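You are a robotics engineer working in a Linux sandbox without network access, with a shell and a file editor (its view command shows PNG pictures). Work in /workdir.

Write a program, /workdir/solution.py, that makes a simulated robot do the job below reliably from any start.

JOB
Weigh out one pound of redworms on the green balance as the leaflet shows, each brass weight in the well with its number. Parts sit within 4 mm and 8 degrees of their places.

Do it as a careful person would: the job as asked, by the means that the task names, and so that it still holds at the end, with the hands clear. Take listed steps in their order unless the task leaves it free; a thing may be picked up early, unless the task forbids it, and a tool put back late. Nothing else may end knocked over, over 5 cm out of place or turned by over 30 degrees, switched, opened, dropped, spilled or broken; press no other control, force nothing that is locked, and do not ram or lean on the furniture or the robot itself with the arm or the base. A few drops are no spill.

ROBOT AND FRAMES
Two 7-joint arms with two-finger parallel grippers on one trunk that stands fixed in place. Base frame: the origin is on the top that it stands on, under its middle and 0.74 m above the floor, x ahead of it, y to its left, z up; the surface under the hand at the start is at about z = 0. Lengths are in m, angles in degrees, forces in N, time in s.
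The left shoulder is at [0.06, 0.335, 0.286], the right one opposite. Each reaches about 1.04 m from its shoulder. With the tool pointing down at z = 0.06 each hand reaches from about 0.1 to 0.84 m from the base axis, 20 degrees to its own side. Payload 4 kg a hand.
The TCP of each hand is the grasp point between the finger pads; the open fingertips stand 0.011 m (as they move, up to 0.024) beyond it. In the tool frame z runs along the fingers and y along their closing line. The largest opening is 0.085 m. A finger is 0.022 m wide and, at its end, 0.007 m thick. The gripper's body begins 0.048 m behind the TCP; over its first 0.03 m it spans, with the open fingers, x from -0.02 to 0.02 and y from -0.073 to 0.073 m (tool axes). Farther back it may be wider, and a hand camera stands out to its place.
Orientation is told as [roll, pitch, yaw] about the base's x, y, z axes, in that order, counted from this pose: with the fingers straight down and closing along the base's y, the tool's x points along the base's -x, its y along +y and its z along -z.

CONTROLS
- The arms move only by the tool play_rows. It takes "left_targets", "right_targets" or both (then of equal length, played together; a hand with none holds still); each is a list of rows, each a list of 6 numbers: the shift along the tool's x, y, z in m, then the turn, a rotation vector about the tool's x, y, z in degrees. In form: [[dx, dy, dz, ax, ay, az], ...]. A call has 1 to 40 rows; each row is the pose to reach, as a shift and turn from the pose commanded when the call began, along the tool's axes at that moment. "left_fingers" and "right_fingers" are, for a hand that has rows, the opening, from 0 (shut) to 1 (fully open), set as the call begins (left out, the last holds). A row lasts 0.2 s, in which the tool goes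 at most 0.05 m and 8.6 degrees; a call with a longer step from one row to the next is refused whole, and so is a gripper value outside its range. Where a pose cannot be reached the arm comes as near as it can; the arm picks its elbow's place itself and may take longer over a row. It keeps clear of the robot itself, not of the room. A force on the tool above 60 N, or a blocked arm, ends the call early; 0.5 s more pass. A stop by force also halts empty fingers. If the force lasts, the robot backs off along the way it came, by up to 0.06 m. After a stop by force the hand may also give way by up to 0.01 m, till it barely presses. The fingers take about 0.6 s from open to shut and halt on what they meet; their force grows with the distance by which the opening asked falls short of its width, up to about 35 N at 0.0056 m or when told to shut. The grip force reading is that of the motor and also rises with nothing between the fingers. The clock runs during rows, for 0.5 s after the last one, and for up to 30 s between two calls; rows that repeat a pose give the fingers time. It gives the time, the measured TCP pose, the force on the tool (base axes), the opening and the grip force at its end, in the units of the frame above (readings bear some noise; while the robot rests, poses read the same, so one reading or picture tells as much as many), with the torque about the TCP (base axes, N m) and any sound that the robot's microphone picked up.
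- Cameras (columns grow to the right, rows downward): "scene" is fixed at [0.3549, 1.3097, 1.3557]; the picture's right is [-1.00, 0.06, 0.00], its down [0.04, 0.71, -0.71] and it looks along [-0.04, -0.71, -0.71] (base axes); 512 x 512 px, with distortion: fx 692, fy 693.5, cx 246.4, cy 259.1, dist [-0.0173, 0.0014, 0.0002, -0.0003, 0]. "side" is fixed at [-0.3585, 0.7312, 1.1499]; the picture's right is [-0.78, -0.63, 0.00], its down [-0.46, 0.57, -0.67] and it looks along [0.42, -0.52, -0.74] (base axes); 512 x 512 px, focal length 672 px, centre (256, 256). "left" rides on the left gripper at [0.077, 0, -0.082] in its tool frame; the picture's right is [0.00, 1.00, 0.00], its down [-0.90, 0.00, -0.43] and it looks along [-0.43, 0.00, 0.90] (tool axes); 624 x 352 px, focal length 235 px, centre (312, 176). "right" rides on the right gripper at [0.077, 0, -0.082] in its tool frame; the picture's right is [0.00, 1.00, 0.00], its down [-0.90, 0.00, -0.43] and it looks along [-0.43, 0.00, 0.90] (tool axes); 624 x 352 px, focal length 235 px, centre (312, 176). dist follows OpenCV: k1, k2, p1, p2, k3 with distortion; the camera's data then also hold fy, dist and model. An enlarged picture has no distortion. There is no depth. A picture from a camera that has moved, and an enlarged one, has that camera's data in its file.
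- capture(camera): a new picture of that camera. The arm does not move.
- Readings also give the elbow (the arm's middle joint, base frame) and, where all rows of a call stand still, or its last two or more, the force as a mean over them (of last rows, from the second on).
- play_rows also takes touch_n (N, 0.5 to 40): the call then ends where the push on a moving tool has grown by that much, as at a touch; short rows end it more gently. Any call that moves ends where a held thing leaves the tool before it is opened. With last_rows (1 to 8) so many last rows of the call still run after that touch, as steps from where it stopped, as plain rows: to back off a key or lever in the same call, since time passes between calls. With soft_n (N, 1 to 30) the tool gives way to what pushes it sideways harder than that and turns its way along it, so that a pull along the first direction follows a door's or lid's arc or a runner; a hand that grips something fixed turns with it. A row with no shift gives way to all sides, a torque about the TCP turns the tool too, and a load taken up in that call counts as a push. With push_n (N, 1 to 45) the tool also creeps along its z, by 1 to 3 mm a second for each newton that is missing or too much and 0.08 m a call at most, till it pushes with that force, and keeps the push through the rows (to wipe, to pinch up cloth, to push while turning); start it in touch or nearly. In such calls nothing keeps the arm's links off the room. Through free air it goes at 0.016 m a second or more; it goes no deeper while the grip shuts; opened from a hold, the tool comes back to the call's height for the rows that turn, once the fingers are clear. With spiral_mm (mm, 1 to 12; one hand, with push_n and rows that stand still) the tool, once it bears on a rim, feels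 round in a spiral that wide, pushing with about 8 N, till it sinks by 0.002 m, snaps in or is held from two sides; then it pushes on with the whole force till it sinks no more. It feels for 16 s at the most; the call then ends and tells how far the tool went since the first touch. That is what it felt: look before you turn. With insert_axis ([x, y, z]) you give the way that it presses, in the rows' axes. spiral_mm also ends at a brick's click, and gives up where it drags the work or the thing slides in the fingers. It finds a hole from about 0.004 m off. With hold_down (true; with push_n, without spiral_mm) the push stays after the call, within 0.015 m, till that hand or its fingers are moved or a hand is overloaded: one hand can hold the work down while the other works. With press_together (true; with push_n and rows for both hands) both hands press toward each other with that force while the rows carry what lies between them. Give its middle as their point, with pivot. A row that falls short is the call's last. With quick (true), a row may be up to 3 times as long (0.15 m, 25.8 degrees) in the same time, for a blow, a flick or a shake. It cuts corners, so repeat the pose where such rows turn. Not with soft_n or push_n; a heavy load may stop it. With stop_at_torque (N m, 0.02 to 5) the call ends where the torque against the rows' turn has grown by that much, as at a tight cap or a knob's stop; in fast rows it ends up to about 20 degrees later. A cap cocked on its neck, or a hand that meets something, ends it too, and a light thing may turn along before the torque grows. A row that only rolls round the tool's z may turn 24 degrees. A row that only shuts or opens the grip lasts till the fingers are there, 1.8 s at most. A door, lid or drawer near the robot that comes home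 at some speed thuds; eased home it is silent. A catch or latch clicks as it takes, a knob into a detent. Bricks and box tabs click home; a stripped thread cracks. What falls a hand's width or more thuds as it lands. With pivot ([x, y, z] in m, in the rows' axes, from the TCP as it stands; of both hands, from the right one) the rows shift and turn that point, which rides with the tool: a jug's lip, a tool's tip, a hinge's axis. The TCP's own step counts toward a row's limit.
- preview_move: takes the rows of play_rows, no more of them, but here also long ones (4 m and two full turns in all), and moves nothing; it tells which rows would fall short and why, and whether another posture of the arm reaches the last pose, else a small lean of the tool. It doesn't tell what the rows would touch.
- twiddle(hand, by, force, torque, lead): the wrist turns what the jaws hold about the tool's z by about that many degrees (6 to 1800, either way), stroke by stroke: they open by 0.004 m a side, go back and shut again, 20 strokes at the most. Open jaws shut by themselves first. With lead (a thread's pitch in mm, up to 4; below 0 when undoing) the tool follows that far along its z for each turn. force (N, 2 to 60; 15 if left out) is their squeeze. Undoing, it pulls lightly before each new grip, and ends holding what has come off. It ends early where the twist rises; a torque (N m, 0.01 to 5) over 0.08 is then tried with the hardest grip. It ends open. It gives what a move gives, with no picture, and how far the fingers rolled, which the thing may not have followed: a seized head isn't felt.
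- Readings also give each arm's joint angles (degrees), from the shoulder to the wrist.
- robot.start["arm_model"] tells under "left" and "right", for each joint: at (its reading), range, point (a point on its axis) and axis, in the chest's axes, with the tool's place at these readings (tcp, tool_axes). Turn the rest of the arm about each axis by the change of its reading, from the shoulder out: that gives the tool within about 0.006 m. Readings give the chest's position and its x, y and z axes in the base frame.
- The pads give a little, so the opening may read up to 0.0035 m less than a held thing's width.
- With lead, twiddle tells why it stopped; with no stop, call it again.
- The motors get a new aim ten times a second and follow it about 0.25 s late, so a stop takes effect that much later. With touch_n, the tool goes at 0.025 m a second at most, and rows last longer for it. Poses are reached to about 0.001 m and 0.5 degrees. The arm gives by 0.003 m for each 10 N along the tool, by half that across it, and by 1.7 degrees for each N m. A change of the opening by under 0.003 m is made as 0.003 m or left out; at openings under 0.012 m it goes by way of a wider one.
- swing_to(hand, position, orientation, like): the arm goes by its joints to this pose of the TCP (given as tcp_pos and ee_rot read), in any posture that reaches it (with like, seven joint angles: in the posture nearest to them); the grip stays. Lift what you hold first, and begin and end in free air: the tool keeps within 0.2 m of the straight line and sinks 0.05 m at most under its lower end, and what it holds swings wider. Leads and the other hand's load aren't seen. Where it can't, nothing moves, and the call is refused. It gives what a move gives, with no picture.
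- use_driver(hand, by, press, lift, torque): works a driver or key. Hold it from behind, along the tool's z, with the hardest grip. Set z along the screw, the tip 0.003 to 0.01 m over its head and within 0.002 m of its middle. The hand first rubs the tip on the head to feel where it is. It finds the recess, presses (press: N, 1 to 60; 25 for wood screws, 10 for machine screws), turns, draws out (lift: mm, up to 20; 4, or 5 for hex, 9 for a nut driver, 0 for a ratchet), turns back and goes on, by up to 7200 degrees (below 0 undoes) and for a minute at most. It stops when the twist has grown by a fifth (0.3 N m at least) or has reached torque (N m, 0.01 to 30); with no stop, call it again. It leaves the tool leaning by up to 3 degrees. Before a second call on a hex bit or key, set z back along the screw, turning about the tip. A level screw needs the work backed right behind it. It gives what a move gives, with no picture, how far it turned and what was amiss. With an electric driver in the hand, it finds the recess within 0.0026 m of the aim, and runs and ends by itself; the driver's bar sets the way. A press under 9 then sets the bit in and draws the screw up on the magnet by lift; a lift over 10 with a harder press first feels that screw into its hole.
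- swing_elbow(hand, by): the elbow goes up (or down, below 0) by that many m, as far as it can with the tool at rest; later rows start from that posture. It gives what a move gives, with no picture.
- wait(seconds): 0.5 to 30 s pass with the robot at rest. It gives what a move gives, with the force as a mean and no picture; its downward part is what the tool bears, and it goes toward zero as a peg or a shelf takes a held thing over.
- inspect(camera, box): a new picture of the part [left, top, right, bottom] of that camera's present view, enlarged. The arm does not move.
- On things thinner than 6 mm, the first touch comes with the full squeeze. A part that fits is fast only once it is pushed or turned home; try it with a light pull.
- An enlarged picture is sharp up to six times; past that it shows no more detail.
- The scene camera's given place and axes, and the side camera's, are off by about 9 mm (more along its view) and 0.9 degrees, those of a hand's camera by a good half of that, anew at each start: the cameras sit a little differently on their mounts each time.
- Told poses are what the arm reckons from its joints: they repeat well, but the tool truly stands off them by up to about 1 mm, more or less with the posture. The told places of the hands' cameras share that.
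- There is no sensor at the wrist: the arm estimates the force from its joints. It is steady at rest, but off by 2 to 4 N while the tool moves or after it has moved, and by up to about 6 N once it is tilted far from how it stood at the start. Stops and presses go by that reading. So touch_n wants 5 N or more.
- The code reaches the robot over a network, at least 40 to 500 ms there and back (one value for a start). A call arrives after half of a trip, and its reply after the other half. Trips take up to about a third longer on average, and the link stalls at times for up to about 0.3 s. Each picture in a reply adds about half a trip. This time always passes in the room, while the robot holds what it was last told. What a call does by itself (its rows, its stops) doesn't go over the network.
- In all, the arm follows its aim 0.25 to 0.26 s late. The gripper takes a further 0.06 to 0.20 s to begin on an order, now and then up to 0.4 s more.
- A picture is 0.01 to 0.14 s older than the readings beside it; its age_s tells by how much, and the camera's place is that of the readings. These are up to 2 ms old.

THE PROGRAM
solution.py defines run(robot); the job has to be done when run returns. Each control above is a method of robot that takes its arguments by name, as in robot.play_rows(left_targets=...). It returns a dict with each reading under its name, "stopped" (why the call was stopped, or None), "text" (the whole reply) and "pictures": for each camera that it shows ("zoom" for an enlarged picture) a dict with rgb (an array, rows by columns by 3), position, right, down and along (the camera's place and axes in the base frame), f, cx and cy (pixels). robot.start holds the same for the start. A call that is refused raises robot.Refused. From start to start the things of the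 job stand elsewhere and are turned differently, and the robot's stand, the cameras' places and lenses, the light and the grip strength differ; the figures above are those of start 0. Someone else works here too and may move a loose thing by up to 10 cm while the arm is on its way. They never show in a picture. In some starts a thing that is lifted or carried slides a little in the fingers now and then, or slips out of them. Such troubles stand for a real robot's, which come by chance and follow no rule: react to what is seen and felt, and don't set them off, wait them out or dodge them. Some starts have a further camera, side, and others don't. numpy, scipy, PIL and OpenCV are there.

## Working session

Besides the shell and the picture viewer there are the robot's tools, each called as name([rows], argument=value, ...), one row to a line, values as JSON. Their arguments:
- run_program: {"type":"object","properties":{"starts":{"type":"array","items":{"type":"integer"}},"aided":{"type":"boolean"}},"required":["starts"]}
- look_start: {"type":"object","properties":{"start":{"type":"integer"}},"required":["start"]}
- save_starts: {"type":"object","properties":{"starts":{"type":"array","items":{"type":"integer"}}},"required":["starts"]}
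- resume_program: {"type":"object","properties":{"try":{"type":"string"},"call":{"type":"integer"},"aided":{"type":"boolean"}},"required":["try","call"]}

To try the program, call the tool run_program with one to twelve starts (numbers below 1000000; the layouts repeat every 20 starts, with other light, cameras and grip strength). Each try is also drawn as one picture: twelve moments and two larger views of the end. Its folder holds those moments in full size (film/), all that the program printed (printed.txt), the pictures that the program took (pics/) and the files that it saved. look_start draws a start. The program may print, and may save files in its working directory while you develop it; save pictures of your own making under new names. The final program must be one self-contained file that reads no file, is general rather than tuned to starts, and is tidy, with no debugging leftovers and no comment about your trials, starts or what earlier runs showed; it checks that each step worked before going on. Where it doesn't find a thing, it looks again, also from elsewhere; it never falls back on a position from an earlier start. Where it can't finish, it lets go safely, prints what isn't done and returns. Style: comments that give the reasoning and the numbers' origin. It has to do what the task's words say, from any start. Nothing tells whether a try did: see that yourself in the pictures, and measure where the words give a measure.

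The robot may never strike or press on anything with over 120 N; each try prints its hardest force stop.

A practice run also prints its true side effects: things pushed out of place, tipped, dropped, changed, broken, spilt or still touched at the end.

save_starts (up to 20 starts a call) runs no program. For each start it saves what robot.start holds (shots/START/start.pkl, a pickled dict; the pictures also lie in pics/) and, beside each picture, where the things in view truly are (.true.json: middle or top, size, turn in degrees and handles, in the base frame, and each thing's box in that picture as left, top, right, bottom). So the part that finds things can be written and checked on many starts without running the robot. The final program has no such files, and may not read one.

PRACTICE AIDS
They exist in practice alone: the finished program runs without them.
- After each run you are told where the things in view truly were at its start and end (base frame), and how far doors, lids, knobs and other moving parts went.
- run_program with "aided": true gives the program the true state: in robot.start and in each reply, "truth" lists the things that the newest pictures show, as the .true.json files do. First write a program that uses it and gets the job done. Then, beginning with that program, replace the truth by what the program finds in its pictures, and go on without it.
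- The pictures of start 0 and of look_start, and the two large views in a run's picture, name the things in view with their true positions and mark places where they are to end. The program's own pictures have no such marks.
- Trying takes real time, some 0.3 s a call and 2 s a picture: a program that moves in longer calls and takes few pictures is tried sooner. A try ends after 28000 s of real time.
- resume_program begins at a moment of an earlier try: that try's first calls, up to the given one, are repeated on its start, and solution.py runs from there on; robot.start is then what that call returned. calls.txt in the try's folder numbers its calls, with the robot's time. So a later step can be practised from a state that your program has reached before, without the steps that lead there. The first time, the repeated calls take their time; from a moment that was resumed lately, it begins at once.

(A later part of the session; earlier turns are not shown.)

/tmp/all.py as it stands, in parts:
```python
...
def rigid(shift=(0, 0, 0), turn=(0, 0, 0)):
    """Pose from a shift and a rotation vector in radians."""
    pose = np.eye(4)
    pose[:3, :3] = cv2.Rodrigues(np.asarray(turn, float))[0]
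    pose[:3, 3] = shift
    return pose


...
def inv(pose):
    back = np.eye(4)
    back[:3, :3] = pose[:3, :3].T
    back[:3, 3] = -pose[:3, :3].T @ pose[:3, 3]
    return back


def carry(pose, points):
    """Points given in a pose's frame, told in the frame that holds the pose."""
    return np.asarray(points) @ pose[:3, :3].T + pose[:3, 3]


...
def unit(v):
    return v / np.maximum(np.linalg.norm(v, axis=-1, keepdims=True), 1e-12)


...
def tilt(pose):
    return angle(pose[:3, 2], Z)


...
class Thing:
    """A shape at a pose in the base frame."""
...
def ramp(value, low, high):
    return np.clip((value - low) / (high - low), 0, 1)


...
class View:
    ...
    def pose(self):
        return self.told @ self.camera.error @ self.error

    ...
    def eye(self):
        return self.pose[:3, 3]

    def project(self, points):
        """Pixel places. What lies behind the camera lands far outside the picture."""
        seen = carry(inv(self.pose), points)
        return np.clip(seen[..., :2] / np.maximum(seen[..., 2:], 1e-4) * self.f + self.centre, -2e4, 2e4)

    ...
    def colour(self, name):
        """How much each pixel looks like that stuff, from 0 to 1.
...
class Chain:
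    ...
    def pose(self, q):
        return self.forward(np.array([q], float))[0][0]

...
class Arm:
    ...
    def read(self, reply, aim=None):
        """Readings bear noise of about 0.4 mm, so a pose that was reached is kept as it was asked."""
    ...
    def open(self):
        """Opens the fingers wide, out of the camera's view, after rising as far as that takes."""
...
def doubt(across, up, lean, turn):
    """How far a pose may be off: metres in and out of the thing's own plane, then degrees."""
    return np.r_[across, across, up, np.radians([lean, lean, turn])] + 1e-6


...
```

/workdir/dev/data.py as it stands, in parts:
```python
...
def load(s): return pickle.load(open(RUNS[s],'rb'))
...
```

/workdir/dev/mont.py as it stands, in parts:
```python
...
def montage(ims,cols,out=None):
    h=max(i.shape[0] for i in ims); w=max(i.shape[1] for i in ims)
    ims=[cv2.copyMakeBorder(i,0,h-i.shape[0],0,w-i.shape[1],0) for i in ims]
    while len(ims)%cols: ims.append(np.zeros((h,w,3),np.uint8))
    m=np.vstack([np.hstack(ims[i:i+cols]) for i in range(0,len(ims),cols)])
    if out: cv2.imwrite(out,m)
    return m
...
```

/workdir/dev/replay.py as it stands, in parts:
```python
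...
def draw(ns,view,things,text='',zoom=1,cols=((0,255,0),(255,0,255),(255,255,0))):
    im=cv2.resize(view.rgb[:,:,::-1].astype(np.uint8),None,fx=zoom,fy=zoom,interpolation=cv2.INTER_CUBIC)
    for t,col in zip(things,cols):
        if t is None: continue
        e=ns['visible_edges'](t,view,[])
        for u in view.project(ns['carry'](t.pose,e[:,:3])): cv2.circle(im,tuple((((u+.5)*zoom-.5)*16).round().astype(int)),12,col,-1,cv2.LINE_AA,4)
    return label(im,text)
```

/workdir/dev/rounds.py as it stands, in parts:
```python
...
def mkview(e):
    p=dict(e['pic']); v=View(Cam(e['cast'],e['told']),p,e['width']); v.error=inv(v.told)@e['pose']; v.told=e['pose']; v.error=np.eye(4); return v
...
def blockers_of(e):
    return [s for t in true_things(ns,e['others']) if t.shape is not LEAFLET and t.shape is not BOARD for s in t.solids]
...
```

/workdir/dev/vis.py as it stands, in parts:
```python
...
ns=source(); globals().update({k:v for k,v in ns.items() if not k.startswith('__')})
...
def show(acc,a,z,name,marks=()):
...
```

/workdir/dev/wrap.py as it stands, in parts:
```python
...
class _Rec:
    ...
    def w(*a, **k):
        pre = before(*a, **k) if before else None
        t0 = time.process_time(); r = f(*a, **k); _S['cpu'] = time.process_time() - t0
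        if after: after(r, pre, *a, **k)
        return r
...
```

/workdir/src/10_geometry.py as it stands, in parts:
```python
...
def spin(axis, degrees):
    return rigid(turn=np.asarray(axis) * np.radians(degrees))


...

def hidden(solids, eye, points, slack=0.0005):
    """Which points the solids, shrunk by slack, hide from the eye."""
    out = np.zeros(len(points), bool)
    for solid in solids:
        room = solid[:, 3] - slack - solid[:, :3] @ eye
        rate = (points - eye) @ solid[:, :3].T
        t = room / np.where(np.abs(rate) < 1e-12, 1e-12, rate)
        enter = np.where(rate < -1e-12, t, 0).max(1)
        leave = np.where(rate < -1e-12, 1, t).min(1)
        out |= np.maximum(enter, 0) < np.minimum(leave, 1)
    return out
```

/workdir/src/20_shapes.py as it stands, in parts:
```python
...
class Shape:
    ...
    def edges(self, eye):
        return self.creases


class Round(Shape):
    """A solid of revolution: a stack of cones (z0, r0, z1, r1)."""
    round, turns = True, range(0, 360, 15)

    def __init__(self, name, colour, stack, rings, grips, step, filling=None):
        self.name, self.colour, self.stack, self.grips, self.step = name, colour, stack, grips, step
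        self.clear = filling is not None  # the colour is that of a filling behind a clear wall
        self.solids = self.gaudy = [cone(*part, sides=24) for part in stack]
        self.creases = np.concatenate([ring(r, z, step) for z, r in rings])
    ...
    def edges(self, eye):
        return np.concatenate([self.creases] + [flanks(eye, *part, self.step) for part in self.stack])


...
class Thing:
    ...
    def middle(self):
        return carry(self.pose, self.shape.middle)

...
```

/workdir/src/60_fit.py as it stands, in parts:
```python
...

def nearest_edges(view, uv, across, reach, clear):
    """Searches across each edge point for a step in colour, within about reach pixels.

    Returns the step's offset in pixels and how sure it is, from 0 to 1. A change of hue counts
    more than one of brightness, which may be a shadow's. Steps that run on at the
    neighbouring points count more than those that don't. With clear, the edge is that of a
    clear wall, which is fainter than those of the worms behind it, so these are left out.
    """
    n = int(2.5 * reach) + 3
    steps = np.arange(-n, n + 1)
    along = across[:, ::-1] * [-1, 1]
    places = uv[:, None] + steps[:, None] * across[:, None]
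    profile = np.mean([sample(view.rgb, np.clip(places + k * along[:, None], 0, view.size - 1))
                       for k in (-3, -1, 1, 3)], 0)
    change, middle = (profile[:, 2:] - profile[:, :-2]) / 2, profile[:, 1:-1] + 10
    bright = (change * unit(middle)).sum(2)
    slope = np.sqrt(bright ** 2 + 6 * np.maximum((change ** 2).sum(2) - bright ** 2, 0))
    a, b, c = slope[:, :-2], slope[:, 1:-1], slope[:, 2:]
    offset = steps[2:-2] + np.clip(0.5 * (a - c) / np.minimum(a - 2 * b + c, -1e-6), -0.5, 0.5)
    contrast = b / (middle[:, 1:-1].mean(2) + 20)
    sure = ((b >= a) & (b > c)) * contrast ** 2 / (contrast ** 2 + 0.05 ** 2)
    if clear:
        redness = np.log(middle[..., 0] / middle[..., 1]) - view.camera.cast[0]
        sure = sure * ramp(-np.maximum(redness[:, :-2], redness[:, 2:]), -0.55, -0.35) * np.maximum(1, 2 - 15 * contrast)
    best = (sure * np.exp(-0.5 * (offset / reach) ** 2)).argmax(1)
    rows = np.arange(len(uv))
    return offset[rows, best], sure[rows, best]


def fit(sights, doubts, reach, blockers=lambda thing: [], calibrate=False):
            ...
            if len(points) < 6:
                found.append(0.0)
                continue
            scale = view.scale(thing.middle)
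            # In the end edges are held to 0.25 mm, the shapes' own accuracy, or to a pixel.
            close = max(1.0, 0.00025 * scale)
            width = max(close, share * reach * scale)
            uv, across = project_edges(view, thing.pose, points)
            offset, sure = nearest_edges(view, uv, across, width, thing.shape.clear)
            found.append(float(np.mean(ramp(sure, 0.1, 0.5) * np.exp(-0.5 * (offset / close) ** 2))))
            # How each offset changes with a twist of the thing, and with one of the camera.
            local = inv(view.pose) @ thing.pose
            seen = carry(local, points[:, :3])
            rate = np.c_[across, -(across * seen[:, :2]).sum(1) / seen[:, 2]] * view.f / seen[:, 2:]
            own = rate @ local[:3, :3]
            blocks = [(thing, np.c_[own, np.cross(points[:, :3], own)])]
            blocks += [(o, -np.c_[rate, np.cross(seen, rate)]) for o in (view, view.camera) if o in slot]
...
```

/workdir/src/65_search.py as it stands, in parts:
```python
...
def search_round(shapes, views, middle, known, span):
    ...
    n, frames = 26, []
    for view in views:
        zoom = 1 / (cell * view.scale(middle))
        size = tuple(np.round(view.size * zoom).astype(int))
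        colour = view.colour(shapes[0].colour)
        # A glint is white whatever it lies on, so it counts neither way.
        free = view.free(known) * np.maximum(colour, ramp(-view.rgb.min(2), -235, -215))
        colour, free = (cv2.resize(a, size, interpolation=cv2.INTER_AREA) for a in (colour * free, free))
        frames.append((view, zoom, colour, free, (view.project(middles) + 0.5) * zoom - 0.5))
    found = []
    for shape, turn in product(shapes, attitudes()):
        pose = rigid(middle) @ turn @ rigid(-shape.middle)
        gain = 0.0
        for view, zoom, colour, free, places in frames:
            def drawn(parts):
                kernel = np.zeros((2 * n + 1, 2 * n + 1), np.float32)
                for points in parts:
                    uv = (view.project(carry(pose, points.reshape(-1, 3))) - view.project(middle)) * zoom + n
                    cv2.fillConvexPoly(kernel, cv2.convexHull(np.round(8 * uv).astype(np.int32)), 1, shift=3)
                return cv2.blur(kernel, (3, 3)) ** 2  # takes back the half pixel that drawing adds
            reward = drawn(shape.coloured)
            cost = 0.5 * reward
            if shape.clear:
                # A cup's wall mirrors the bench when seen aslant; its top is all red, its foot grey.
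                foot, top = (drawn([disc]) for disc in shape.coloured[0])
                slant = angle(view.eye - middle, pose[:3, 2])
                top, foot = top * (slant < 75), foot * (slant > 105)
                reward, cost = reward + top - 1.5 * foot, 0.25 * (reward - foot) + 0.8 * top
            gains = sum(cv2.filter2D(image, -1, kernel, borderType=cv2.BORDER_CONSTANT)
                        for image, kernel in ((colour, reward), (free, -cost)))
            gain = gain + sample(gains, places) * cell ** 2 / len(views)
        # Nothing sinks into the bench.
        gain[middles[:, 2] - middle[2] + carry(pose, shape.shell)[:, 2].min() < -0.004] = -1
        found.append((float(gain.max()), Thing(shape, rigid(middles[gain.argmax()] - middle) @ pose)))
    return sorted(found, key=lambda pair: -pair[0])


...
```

View /workdir/v/m.png

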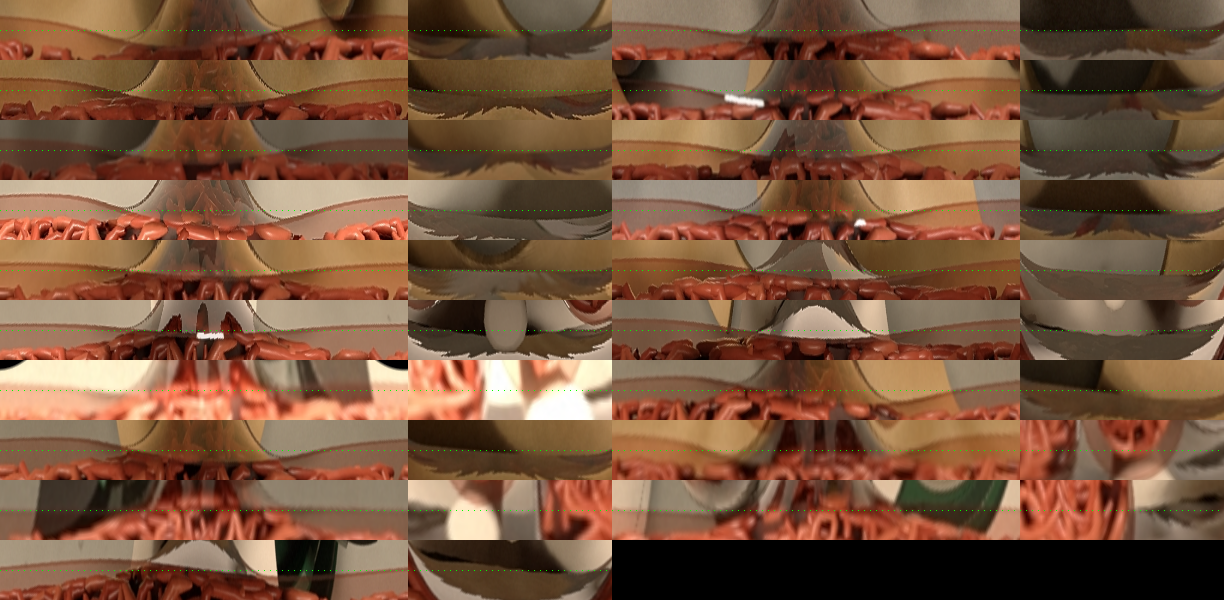

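```bash
cd /workdir; cat > dev/evalround.py <<'EOF'
# evalround.py cups|weights [patchfile] : single-view fits from disturbed starts
import sys; sys.path.insert(0,'/workdir/dev')
from rounds import *
def evaluate(kind,step=1,verbose=False,dz=0.0,show=None):
    D=pickle.load(open(f'/workdir/dev/{kind}.pkl','rb'))[::step]; rng=np.random.default_rng(1); R=[]; ims=[]
    for e in D:
        v=mkview(e); t=e['truth']; sh=ns['CUP'] if kind=='cups' else [w for w in ns['WEIGHTS'] if w.name==e['name']][0]; h=t['size'][2]/2
        P=rigid(np.array(t['centre'])-[0,0,h]) if t['tilt']==0 else rigid(t['centre']-carry(e['fit'],[0,0,h]))@e['fit']
        n=rng.normal(0,1,6)*doubt(.0015,.0015,3,0); m=rigid(sh.middle); P=P@m@rigid(n[:3],n[3:])@inv(m)
        d=doubt(.003,.003,6,0); b=blockers_of(e)
        _,th=ns['best_fit']([Thing(sh,P)],[v],d,.003,b); f,th=ns['polished'](th,[v],d,b,1)
        err=(carry(th.pose,[0,0,h])-t['centre'])*1e3; ray=unit(th.middle-v.eye)
        R.append((t['tilt'],abs(tilt(th.pose)-t['tilt']),err@ray,np.linalg.norm(err-ray*(err@ray)),err[2],f,e['width']<.06))
        if show and show(R[-1]): ims.append(draw(v,[th],1,f"{e['id']} {f:.2f} t{t['tilt']} {tilt(th.pose):.1f} d{R[-1][2]:.1f}")[:,112:512])
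    R=np.array(R); o=''
    for name,k in (('up',(R[:,0]==0)&(R[:,6]==0)),('held',R[:,6]==1),('lean',(R[:,0]>0)&(R[:,6]==0))):
        r=R[k]; o+=f" | {name} {len(r)} tilt {np.median(r[:,1]):.1f}/{np.percentile(r[:,1],90):.1f} >4:{(r[:,1]>4).sum()} ray {np.median(r[:,2]):+.1f}±{r[:,2].std():.1f} lat {np.median(r[:,3]):.1f} z {np.median(r[:,4]):+.1f} f {np.median(r[:,5]):.2f}/{np.percentile(r[:,5],5):.2f}"
    if ims: montage(ims[:16],4,'/workdir/v/m.png')
    return o
if __name__=='__main__':
    print(evaluate(sys.argv[1],int(sys.argv[2]),show=lambda r:r[1]>4))
EOF
(OMP_NUM_THREADS=1 python dev/evalround.py weights 1 > /tmp/w.out &) ; time OMP_NUM_THREADS=1 python dev/evalround.py cups 1; cat /tmp/w.out
```

```text
 | up 156 tilt 1.6/7.4 >4:47 ray -0.5±1.7 lat 1.1 z +0.4 f 0.73/0.64 | held 81 tilt 1.7/5.8 >4:20 ray +0.5±1.9 lat 1.2 z -0.7 f 0.65/0.49 | lean 42 tilt 3.1/8.6 >4:19 ray +0.8±2.9 lat 1.0 z -0.6 f 0.70/0.51
real	1m31.995s
user	1m29.101s
sys	0m2.105s
```

```bash
cd /workdir; cat /tmp/w.out; python - <<'EOF'
p='/workdir/src/60_fit.py'; s=open(p).read()
s=s.replace('''def nearest_edges(view, uv, across, reach, clear):''','''P = dict(win=0.0012, lo=0.03, hi=0.2, mouth=1.0, calm=0, cw=.002, pol=0)
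def nearest_edges(view, uv, across, reach, mouth, scale):''')
s=s.replace('''    n = int(2.5 * reach) + 3
''','''    n = int(2.5 * reach) + 3 + (0 if mouth is None else int(max(P['win'], P['cw'] * (P['calm'] > 0)) * scale))
''')
s=s.replace('''    if clear:
        redness = np.log(middle[..., 0] / middle[..., 1]) - view.camera.cast[0]
        sure = sure * ramp(-np.maximum(redness[:, :-2], redness[:, 2:]), -0.55, -0.35) * np.maximum(1, 2 - 15 * contrast)
''','''    if mouth is not None:
        redness = np.log(middle[..., 0] / middle[..., 1]) - view.camera.cast[0]
        k = max(2, int(P['win'] * scale))
        rise = cv2.filter2D(redness, -1, np.r_[-np.ones(k), 0, np.ones(k)][None] / k, borderType=cv2.BORDER_REPLICATE)[:, 1:-1]
        inner = P['mouth'] * ramp(rise, P['lo'], P['hi'])
        outer = ramp(-np.maximum(redness[:, :-2], redness[:, 2:]), -0.55, -0.35) * np.maximum(1, 2 - 15 * contrast)
        if P['calm']:
            k = max(2, int(P['cw'] * scale))
            busy = cv2.filter2D(contrast, -1, np.r_[np.ones(k), np.zeros(k + 3)][None] / k, borderType=cv2.BORDER_REPLICATE)
            inner = inner * contrast / (contrast + P['calm'] * busy + 1e-6)
        sure = sure * np.where(mouth[:, None], inner, outer)
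''')
s=s.replace('''nearest_edges(view, uv, across, width, thing.shape.clear)''','''nearest_edges(view, uv, across, width, thing.shape.mouth(carry(inv(thing.pose), view.eye), points), scale)''')
open(p,'w').write(s)
p='/workdir/src/20_shapes.py'; s=open(p).read()
s=s.replace('''        return self.creases


class Round''','''        return self.creases

    def mouth(self, eye, edges):
        if not self.clear:
            return None
        z0, r0, z1, r1 = self.stack[0]
        outward = np.c_[edges[:, :2] / r1, np.full(len(edges), (r0 - r1) / (z1 - z0))]
        return (edges[:, 2] == z1) & (eye[2] > z1) & ((unit(eye - edges[:, :3]) * outward).sum(1) > P.get('face', 0.1))


class Round''')
open(p,'w').write(s)
EOF
cat > /tmp/c2.py <<'EOF'
import sys; sys.path.insert(0,'/workdir/dev')
from evalround import *
base=dict(ns['P'])
for a in sys.argv[1:]:
    ns['P'].clear(); ns['P'].update(base); ns['P'].update(eval(f'dict({a})'))
    if 'h' in ns['P']:
        p=ns['P']; ns['CUP']=ns['Round']("cup of redworms", "red", [(0, p['r0'], p['h'], p['r1'])], [(0, p['r0']), (p['h'], p['r1'])],[(0.015, 0.064, 0.055)], p.get('step',0.002), filling=(0.002, 0.022, 0.061, 0.025))
    print(a,evaluate('cups',1),flush=True)
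EOF
export OMP_NUM_THREADS=1; python /tmp/c2.py "" "mouth=2" "calm=1,mouth=2" > /tmp/a.out & python /tmp/c2.py "lo=.1,hi=.3,mouth=2" "win=.002,mouth=2" "win=.0006,mouth=2" >/tmp/b.out; wait; cat /tmp/a.out /tmp/b.out
```

```text
 | up 168 tilt 0.7/5.5 >4:21 ray +0.7±2.3 lat 0.8 z -0.7 f 0.82/0.70 | held 58 tilt 1.1/3.9 >4:6 ray -0.3±2.4 lat 1.0 z +0.7 f 0.79/0.61 | lean 16 tilt 0.5/6.7 >4:2 ray -0.5±1.4 lat 0.7 z +0.5 f 0.83/0.32
  | up 156 tilt 0.3/2.1 >4:4 ray -0.7±1.5 lat 1.1 z +0.4 f 0.82/0.67 | held 81 tilt 1.0/5.5 >4:16 ray +0.9±1.8 lat 1.1 z -0.8 f 0.65/0.48 | lean 42 tilt 0.9/7.4 >4:13 ray +1.2±2.3 lat 1.0 z -0.9 f 0.74/0.49
mouth=2  | up 156 tilt 0.3/2.8 >4:10 ray -0.6±1.6 lat 1.1 z +0.3 f 0.82/0.65 | held 81 tilt 1.1/5.2 >4:15 ray +0.5±1.9 lat 1.2 z -0.4 f 0.68/0.48 | lean 42 tilt 0.7/8.2 >4:12 ray +1.2±2.6 lat 1.2 z -1.0 f 0.73/0.49
calm=1,mouth=2  | up 156 tilt 0.3/2.2 >4:6 ray -0.6±1.5 lat 1.1 z +0.4 f 0.83/0.67 | held 81 tilt 0.8/5.4 >4:14 ray +0.5±1.7 lat 1.2 z -0.5 f 0.68/0.48 | lean 42 tilt 1.0/7.8 >4:13 ray +1.0±2.4 lat 1.0 z -0.8 f 0.73/0.50
lo=.1,hi=.3,mouth=2  | up 156 tilt 0.3/2.5 >4:5 ray -0.7±1.2 lat 1.1 z +0.3 f 0.82/0.68 | held 81 tilt 0.9/5.7 >4:14 ray +0.8±1.8 lat 1.2 z -0.5 f 0.66/0.46 | lean 42 tilt 0.7/6.5 >4:11 ray +0.3±2.3 lat 1.2 z -0.5 f 0.74/0.49
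win=.002,mouth=2  | up 156 tilt 0.3/2.7 >4:10 ray -0.6±1.6 lat 1.1 z +0.3 f 0.82/0.67 | held 81 tilt 0.9/5.8 >4:17 ray +0.5±1.8 lat 1.3 z -0.5 f 0.67/0.48 | lean 42 tilt 0.8/8.4 >4:12 ray +1.2±2.5 lat 1.1 z -0.9 f 0.73/0.49
win=.0006,mouth=2  | up 156 tilt 0.3/3.0 >4:11 ray -0.6±1.6 lat 1.1 z +0.3 f 0.82/0.63 | held 81 tilt 0.8/5.6 >4:14 ray +0.8±1.7 lat 1.0 z -0.5 f 0.67/0.49 | lean 42 tilt 0.7/7.8 >4:12 ray +1.3±2.4 lat 1.1 z -1.0 f 0.73/0.49
```

```bash
cd /workdir; cat > /tmp/c3.py <<'EOF'
import sys; sys.path.insert(0,'/workdir/dev')
from evalround import *
ns['P'].update(lo=.06,hi=.25,mouth=1.3)
import itertools
c=itertools.count()
print(evaluate('cups',1,show=lambda r:r[1]>4 and next(c)%2==0))
EOF
OMP_NUM_THREADS=1 python /tmp/c3.py
```

```text
 | up 156 tilt 0.3/2.0 >4:5 ray -0.7±1.4 lat 1.1 z +0.4 f 0.82/0.67 | held 81 tilt 1.1/5.9 >4:16 ray +0.8±1.7 lat 1.2 z -0.7 f 0.66/0.47 | lean 42 tilt 0.8/6.4 >4:13 ray +0.9±2.3 lat 1.1 z -0.8 f 0.74/0.49
```

View /workdir/v/m.png

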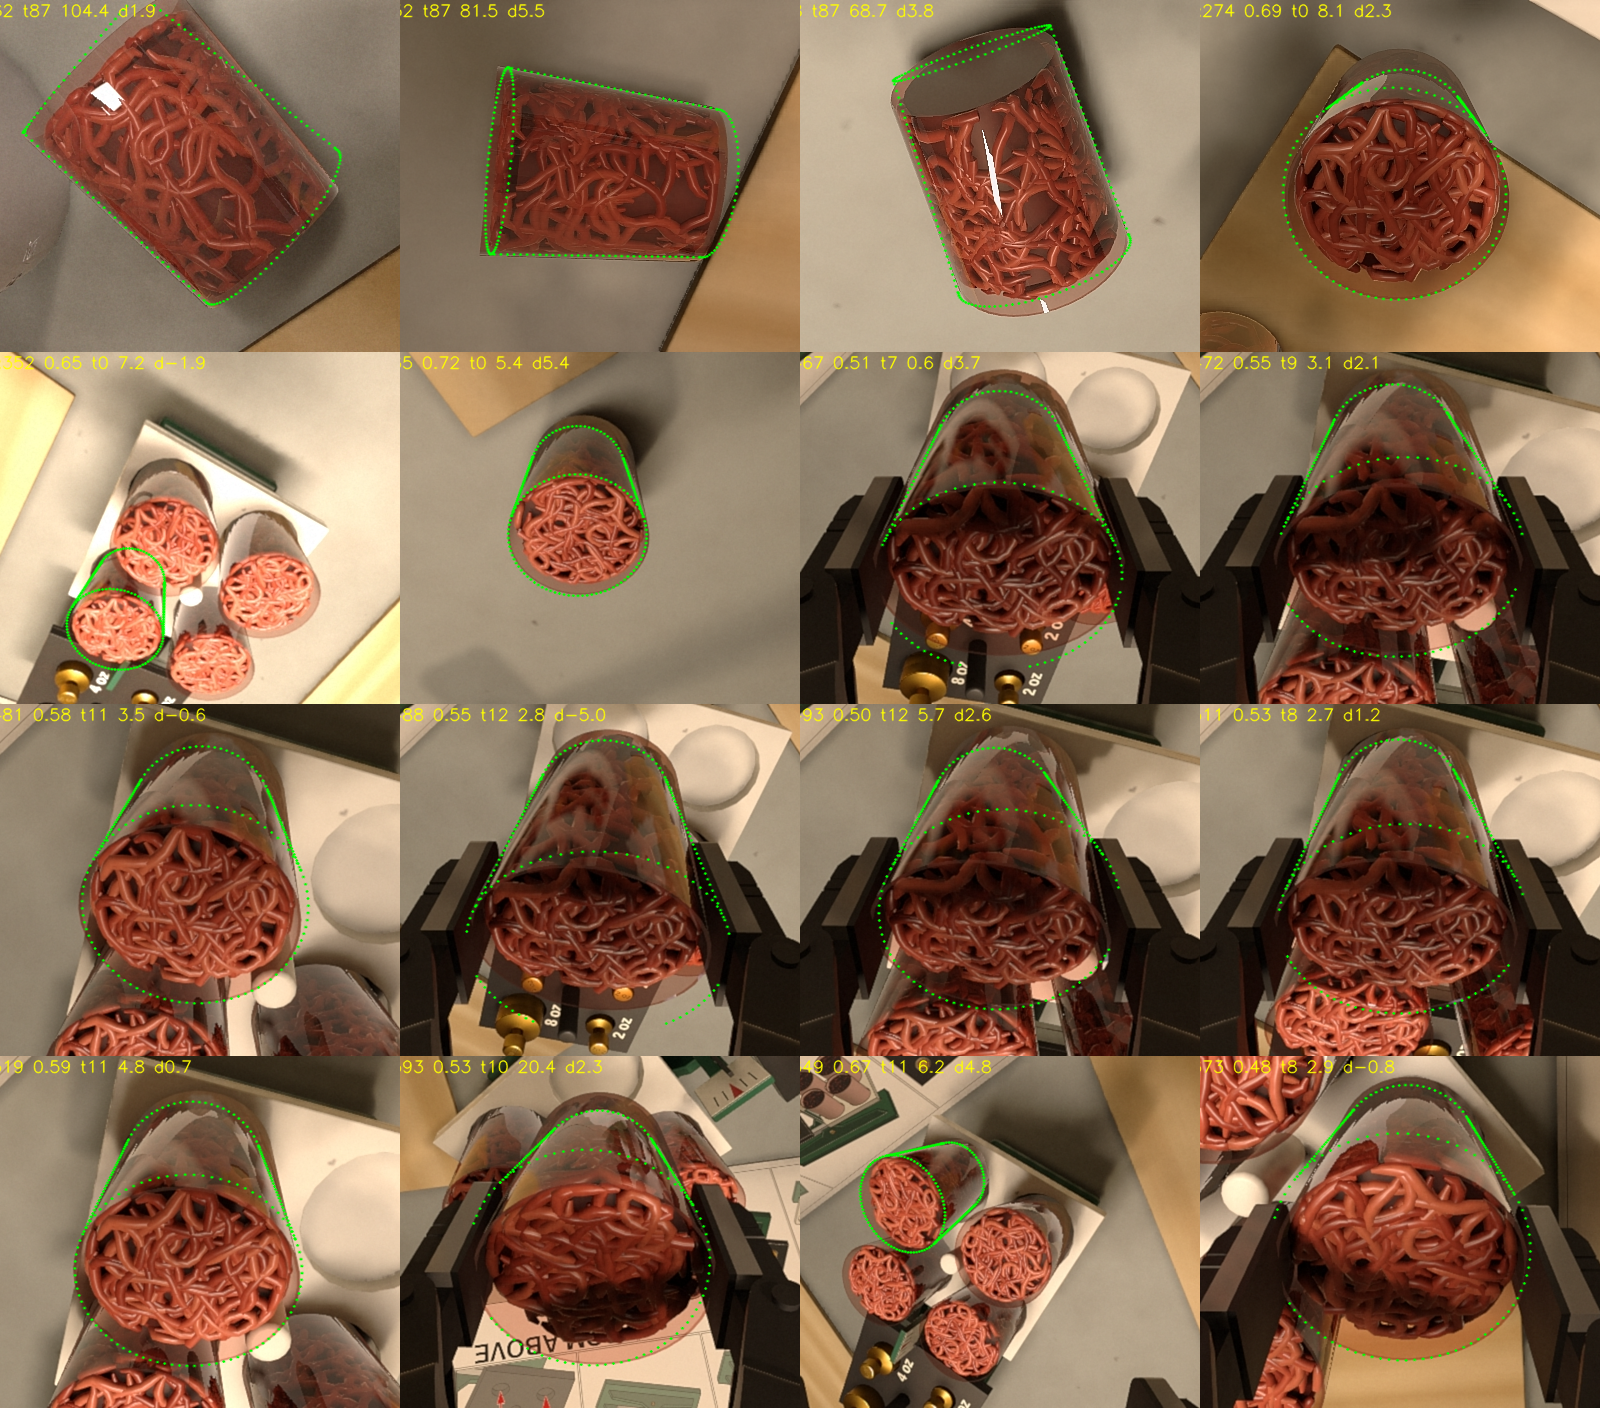

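```bash
cd /workdir; python - <<'EOF'
p='/workdir/src/10_geometry.py'; s=open(p).read()
old=s[s.index('def hidden('):]
new='''def hidden(solids, eye, points, slack=0.0005):
    """Which points the solids, shrunk by slack, hide from the eye."""
    out = np.zeros(len(points), bool)
    if len(points) == 0:
        return out
    middle = points.mean(0)
    rays, radius = (points - eye).T, np.linalg.norm(points - middle, axis=1).max()
    for solid in solids:
        room = solid[:, 3] - slack - solid[:, :3] @ eye
        if np.maximum(room, room - solid[:, :3] @ (middle - eye) + radius).min() < 0:
            continue  # the eye and all the points lie outside one and the same face
        rate = solid[:, :3] @ rays + 1e-15
        t = room[:, None] / rate
        out |= np.where(rate < 0, t, 0).max(0, initial=0) < np.where(rate < 0, 1, t).min(0, initial=1)
    return out


'''
open(p,'w').write(s.replace(old,new))
p='/workdir/src/65_search.py'; s=open(p).read()
s=s.replace('''        frames.append((view, zoom, colour, free, (view.project(middles) + 0.5) * zoom - 0.5))
''','''        # Each outline is slid over the picture by way of the spectra.
        padded = [cv2.getOptimalDFTSize(side + 2 * n) for side in colour.shape]
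        spectra = np.fft.rfft2([colour, free], padded)
        frames.append((view, zoom, spectra, padded, (view.project(middles) + 0.5) * zoom - 0.5 + n))
''')
s=s.replace("for view, zoom, colour, free, places in frames:","for view, zoom, spectra, padded, places in frames:")
s=s.replace('''            gains = sum(cv2.filter2D(image, -1, kernel, borderType=cv2.BORDER_CONSTANT)
                        for image, kernel in ((colour, reward), (free, -cost)))
''','''            kernels = np.array([reward, -cost], np.float32)[:, ::-1, ::-1]
            gains = np.fft.irfft2((spectra * np.fft.rfft2(kernels, padded)).sum(0), padded)
''')
open(p,'w').write(s)
EOF
cat > /tmp/c4.py <<'EOF'
import sys; sys.path.insert(0,'/workdir/dev')
import evalround
from evalround import *
src=open('/workdir/dev/evalround.py').read().replace("_,th=ns['best_fit']([Thing(sh,P)],[v],d,.003,b); f,th=ns['polished'](th,[v],d,b,1)","f,th=method(Thing(sh,P),[v],d,b)").split("if __name__")[0]
exec(src)
def method(thing,views,d,b):
    p=ns['P']
    f,th=ns['best_fit']([Thing(thing.shape,thing.pose)],views,d,.003,b)
    if f<p.get('good',.78):
        m=rigid(thing.shape.middle)
        G=[Thing(thing.shape,thing.pose@m@spin(Z,a+30*k)@spin(Y,t)@spin(Z,-a-30*k)@inv(m)) for k,t in enumerate(p.get('ts',(5,10))) for a in range(0,360,60)]
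        f2,th2=ns['best_fit'](G,views,d,p.get('reach',.003),b)
        if f2>f: f,th=f2,th2
    return ns['polished'](th,views,d,b,1)
ns['P'].update(lo=.06,hi=.25,mouth=1.3)
base=dict(ns['P']); import itertools
for a in sys.argv[2:]:
    ns['P'].clear(); ns['P'].update(base); ns['P'].update(eval(f'dict({a})')); t0=time.time()
    if 'h' in ns['P']:
        p=ns['P']; ns['CUP']=ns['Round']("cup of redworms", "red", [(0, p['r0'], p['h'], p['r1'])], [(0, p['r0']), (p['h'], p['r1'])],[(0.015, 0.064, 0.055)], p.get('step',0.002), filling=(0.002, 0.022, 0.061, 0.025))
    print(a,evaluate(sys.argv[1],1,show=(lambda r:r[1]>4) if 'show' in ns['P'] else None),round(time.time()-t0),flush=True)
EOF
export OMP_NUM_THREADS=1; python /tmp/c4.py cups "show=1" "reach=.0015" > /tmp/a.out & python /tmp/c4.py weights "" "good=.85" >/tmp/b.out; wait; cat /tmp/a.out /tmp/b.out
```

```text
show=1  | up 156 tilt 0.3/1.5 >4:4 ray -0.7±0.9 lat 1.1 z +0.4 f 0.83/0.71 | held 81 tilt 0.4/1.8 >4:3 ray +0.4±1.4 lat 1.1 z -0.5 f 0.72/0.53 | lean 42 tilt 0.4/5.7 >4:6 ray +0.2±1.7 lat 1.3 z -0.4 f 0.76/0.61 234
reach=.0015  | up 156 tilt 0.3/2.6 >4:8 ray -0.7±1.4 lat 1.0 z +0.4 f 0.83/0.69 | held 81 tilt 0.7/4.8 >4:9 ray +0.5±2.0 lat 1.2 z -0.4 f 0.70/0.47 | lean 42 tilt 0.7/5.9 >4:10 ray +1.0±1.9 lat 1.1 z -0.7 f 0.76/0.56 229
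  | up 168 tilt 0.7/5.6 >4:21 ray +0.7±2.2 lat 0.8 z -0.6 f 0.82/0.75 | held 58 tilt 1.3/4.0 >4:6 ray -0.3±2.3 lat 1.0 z +0.7 f 0.80/0.58 | lean 16 tilt 0.5/7.3 >4:2 ray -0.4±1.4 lat 0.7 z +0.4 f 0.83/0.36 187
good=.85  | up 168 tilt 0.7/5.7 >4:21 ray +0.7±2.2 lat 0.8 z -0.6 f 0.82/0.75 | held 58 tilt 1.2/4.1 >4:7 ray -0.4±2.4 lat 1.0 z +0.6 f 0.80/0.58 | lean 16 tilt 0.5/7.3 >4:2 ray -0.4±1.4 lat 0.7 z +0.5 f 0.84/0.36 278
```

View /workdir/v/m.png

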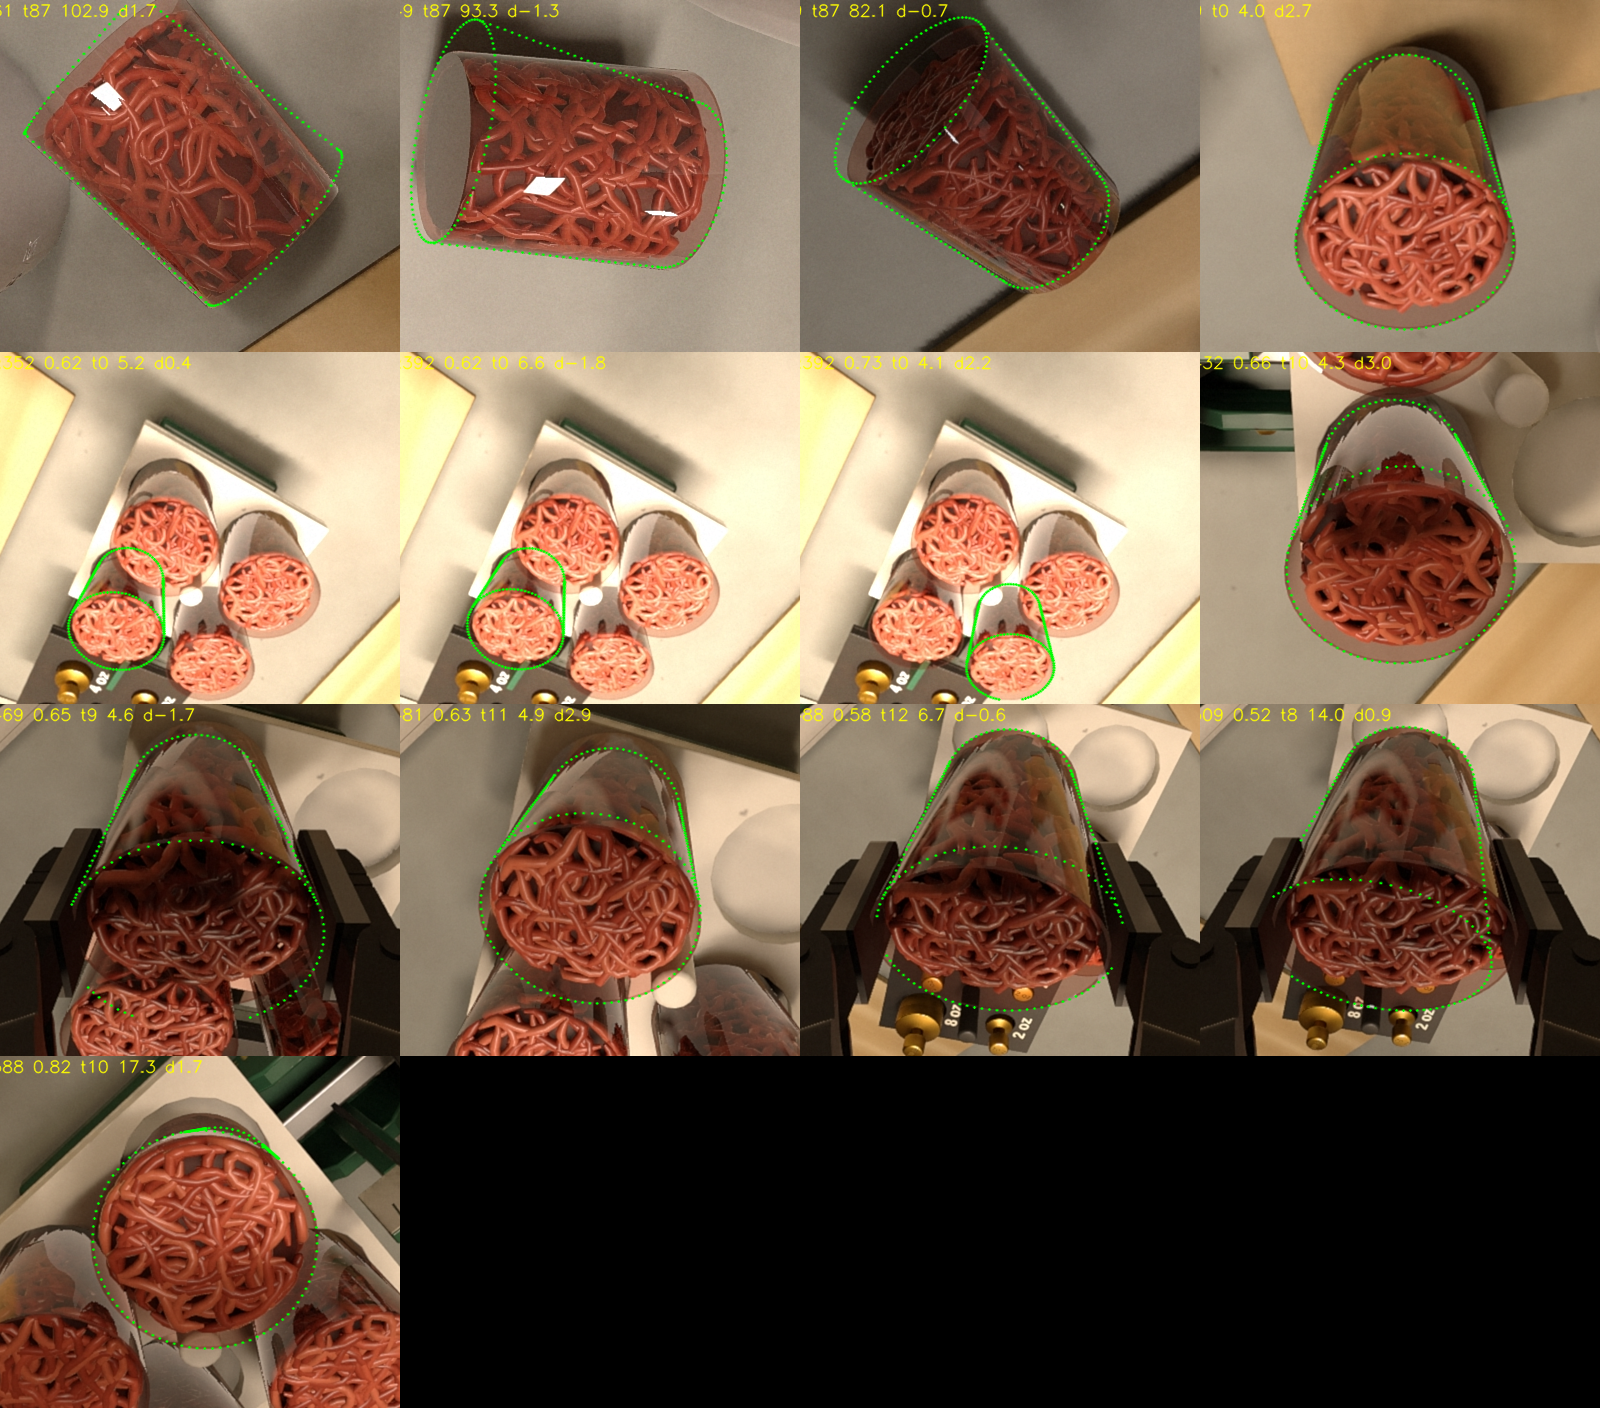

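```bash
cd /workdir; python - <<'EOF'
p='/workdir/src/60_fit.py'; s=open(p).read()
s=s.replace('''    change, middle = (profile''','''    if P.get('along') and reach > P.get('from', 0) * scale:
        near = np.exp(-0.5 * ((uv[:, None] - uv) ** 2).sum(2) / (P['along'] * scale) ** 2) * (across @ across.T > 0.9)
        near *= np.abs(np.arange(len(uv))[:, None] - np.arange(len(uv))) < 5
        profile = ((near / near.sum(1, keepdims=True)).astype(np.float32) @ profile.reshape(len(uv), -1)).reshape(profile.shape)
    change, middle = (profile''')
open(p,'w').write(s)
EOF
export OMP_NUM_THREADS=1; python /tmp/c4.py cups "along=.002" "along=.004" > /tmp/a.out & python /tmp/c4.py weights "along=.002,show=1" "along=.001" >/tmp/b.out; wait; cat /tmp/a.out /tmp/b.out
```

```text
Still running in the background as job /tmp/bash_jobs.1000/dd73acf0fb8e (pid 3865).
```

View /workdir/v/m.png

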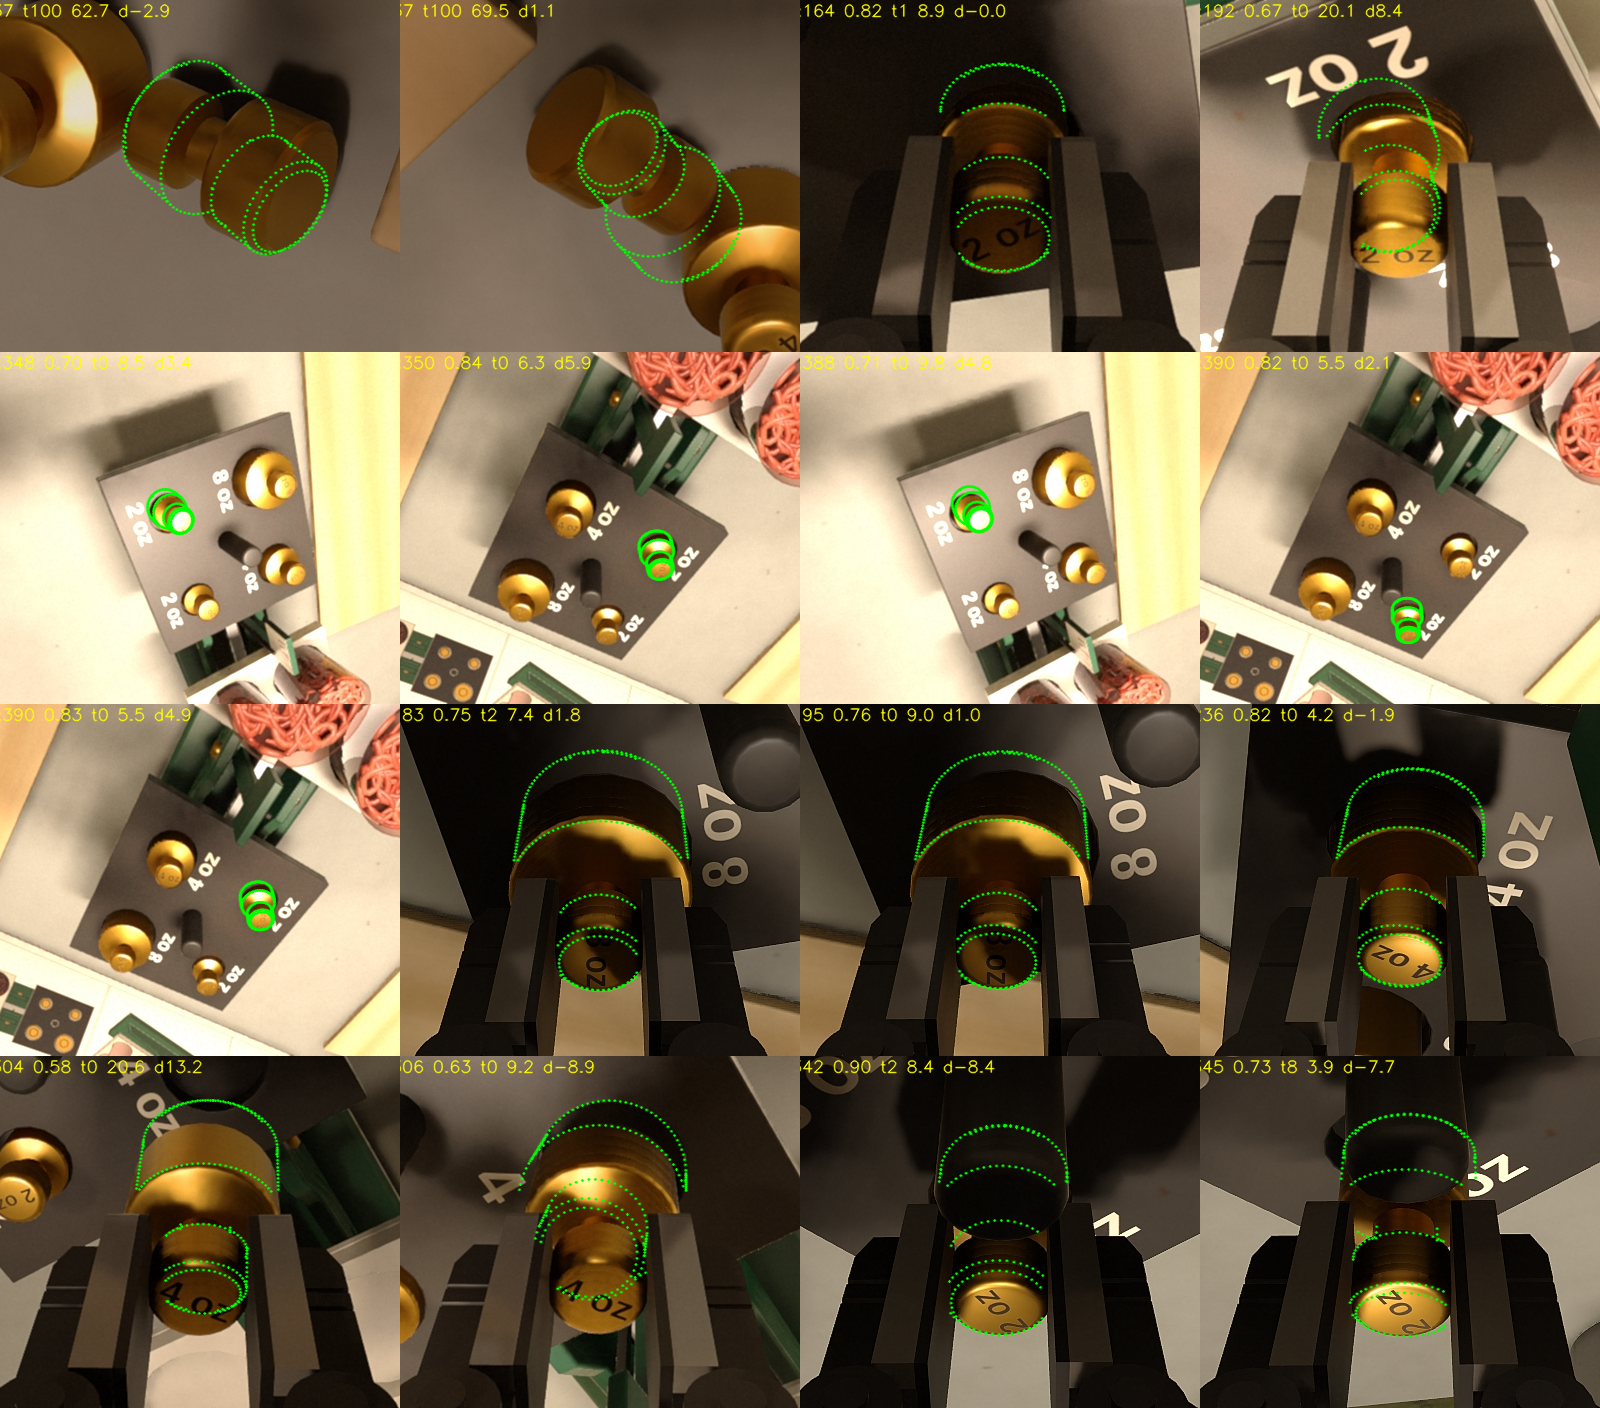

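```bash
cat /tmp/a.out /tmp/b.out
```

```text
along=.002  | up 156 tilt 0.3/1.8 >4:5 ray -0.7±1.0 lat 1.1 z +0.4 f 0.85/0.73 | held 81 tilt 0.4/2.2 >4:1 ray +0.3±1.4 lat 1.2 z -0.3 f 0.74/0.55 | lean 42 tilt 0.4/2.5 >4:3 ray -0.2±1.9 lat 1.2 z -0.3 f 0.80/0.64 388
along=.004  | up 156 tilt 0.3/1.6 >4:5 ray -0.7±1.0 lat 1.1 z +0.4 f 0.86/0.75 | held 81 tilt 0.5/2.7 >4:3 ray +0.4±1.4 lat 1.2 z -0.4 f 0.76/0.60 | lean 42 tilt 0.4/2.2 >4:3 ray +0.1±2.1 lat 1.1 z -0.2 f 0.82/0.62 290
along=.002,show=1  | up 168 tilt 0.7/3.7 >4:16 ray +0.6±2.3 lat 0.8 z -0.6 f 0.83/0.76 | held 58 tilt 1.0/5.7 >4:9 ray -0.4±3.1 lat 0.9 z +0.8 f 0.82/0.72 | lean 16 tilt 0.4/16.0 >4:2 ray -0.3±0.9 lat 0.7 z +0.4 f 0.84/0.37 349
along=.001  | up 168 tilt 0.8/6.1 >4:21 ray +0.6±2.2 lat 0.8 z -0.5 f 0.83/0.76 | held 58 tilt 1.1/4.4 >4:7 ray -0.4±1.5 lat 0.9 z +0.7 f 0.80/0.67 | lean 16 tilt 0.3/11.6 >4:2 ray -0.2±1.9 lat 0.7 z +0.3 f 0.84/0.35 301
```

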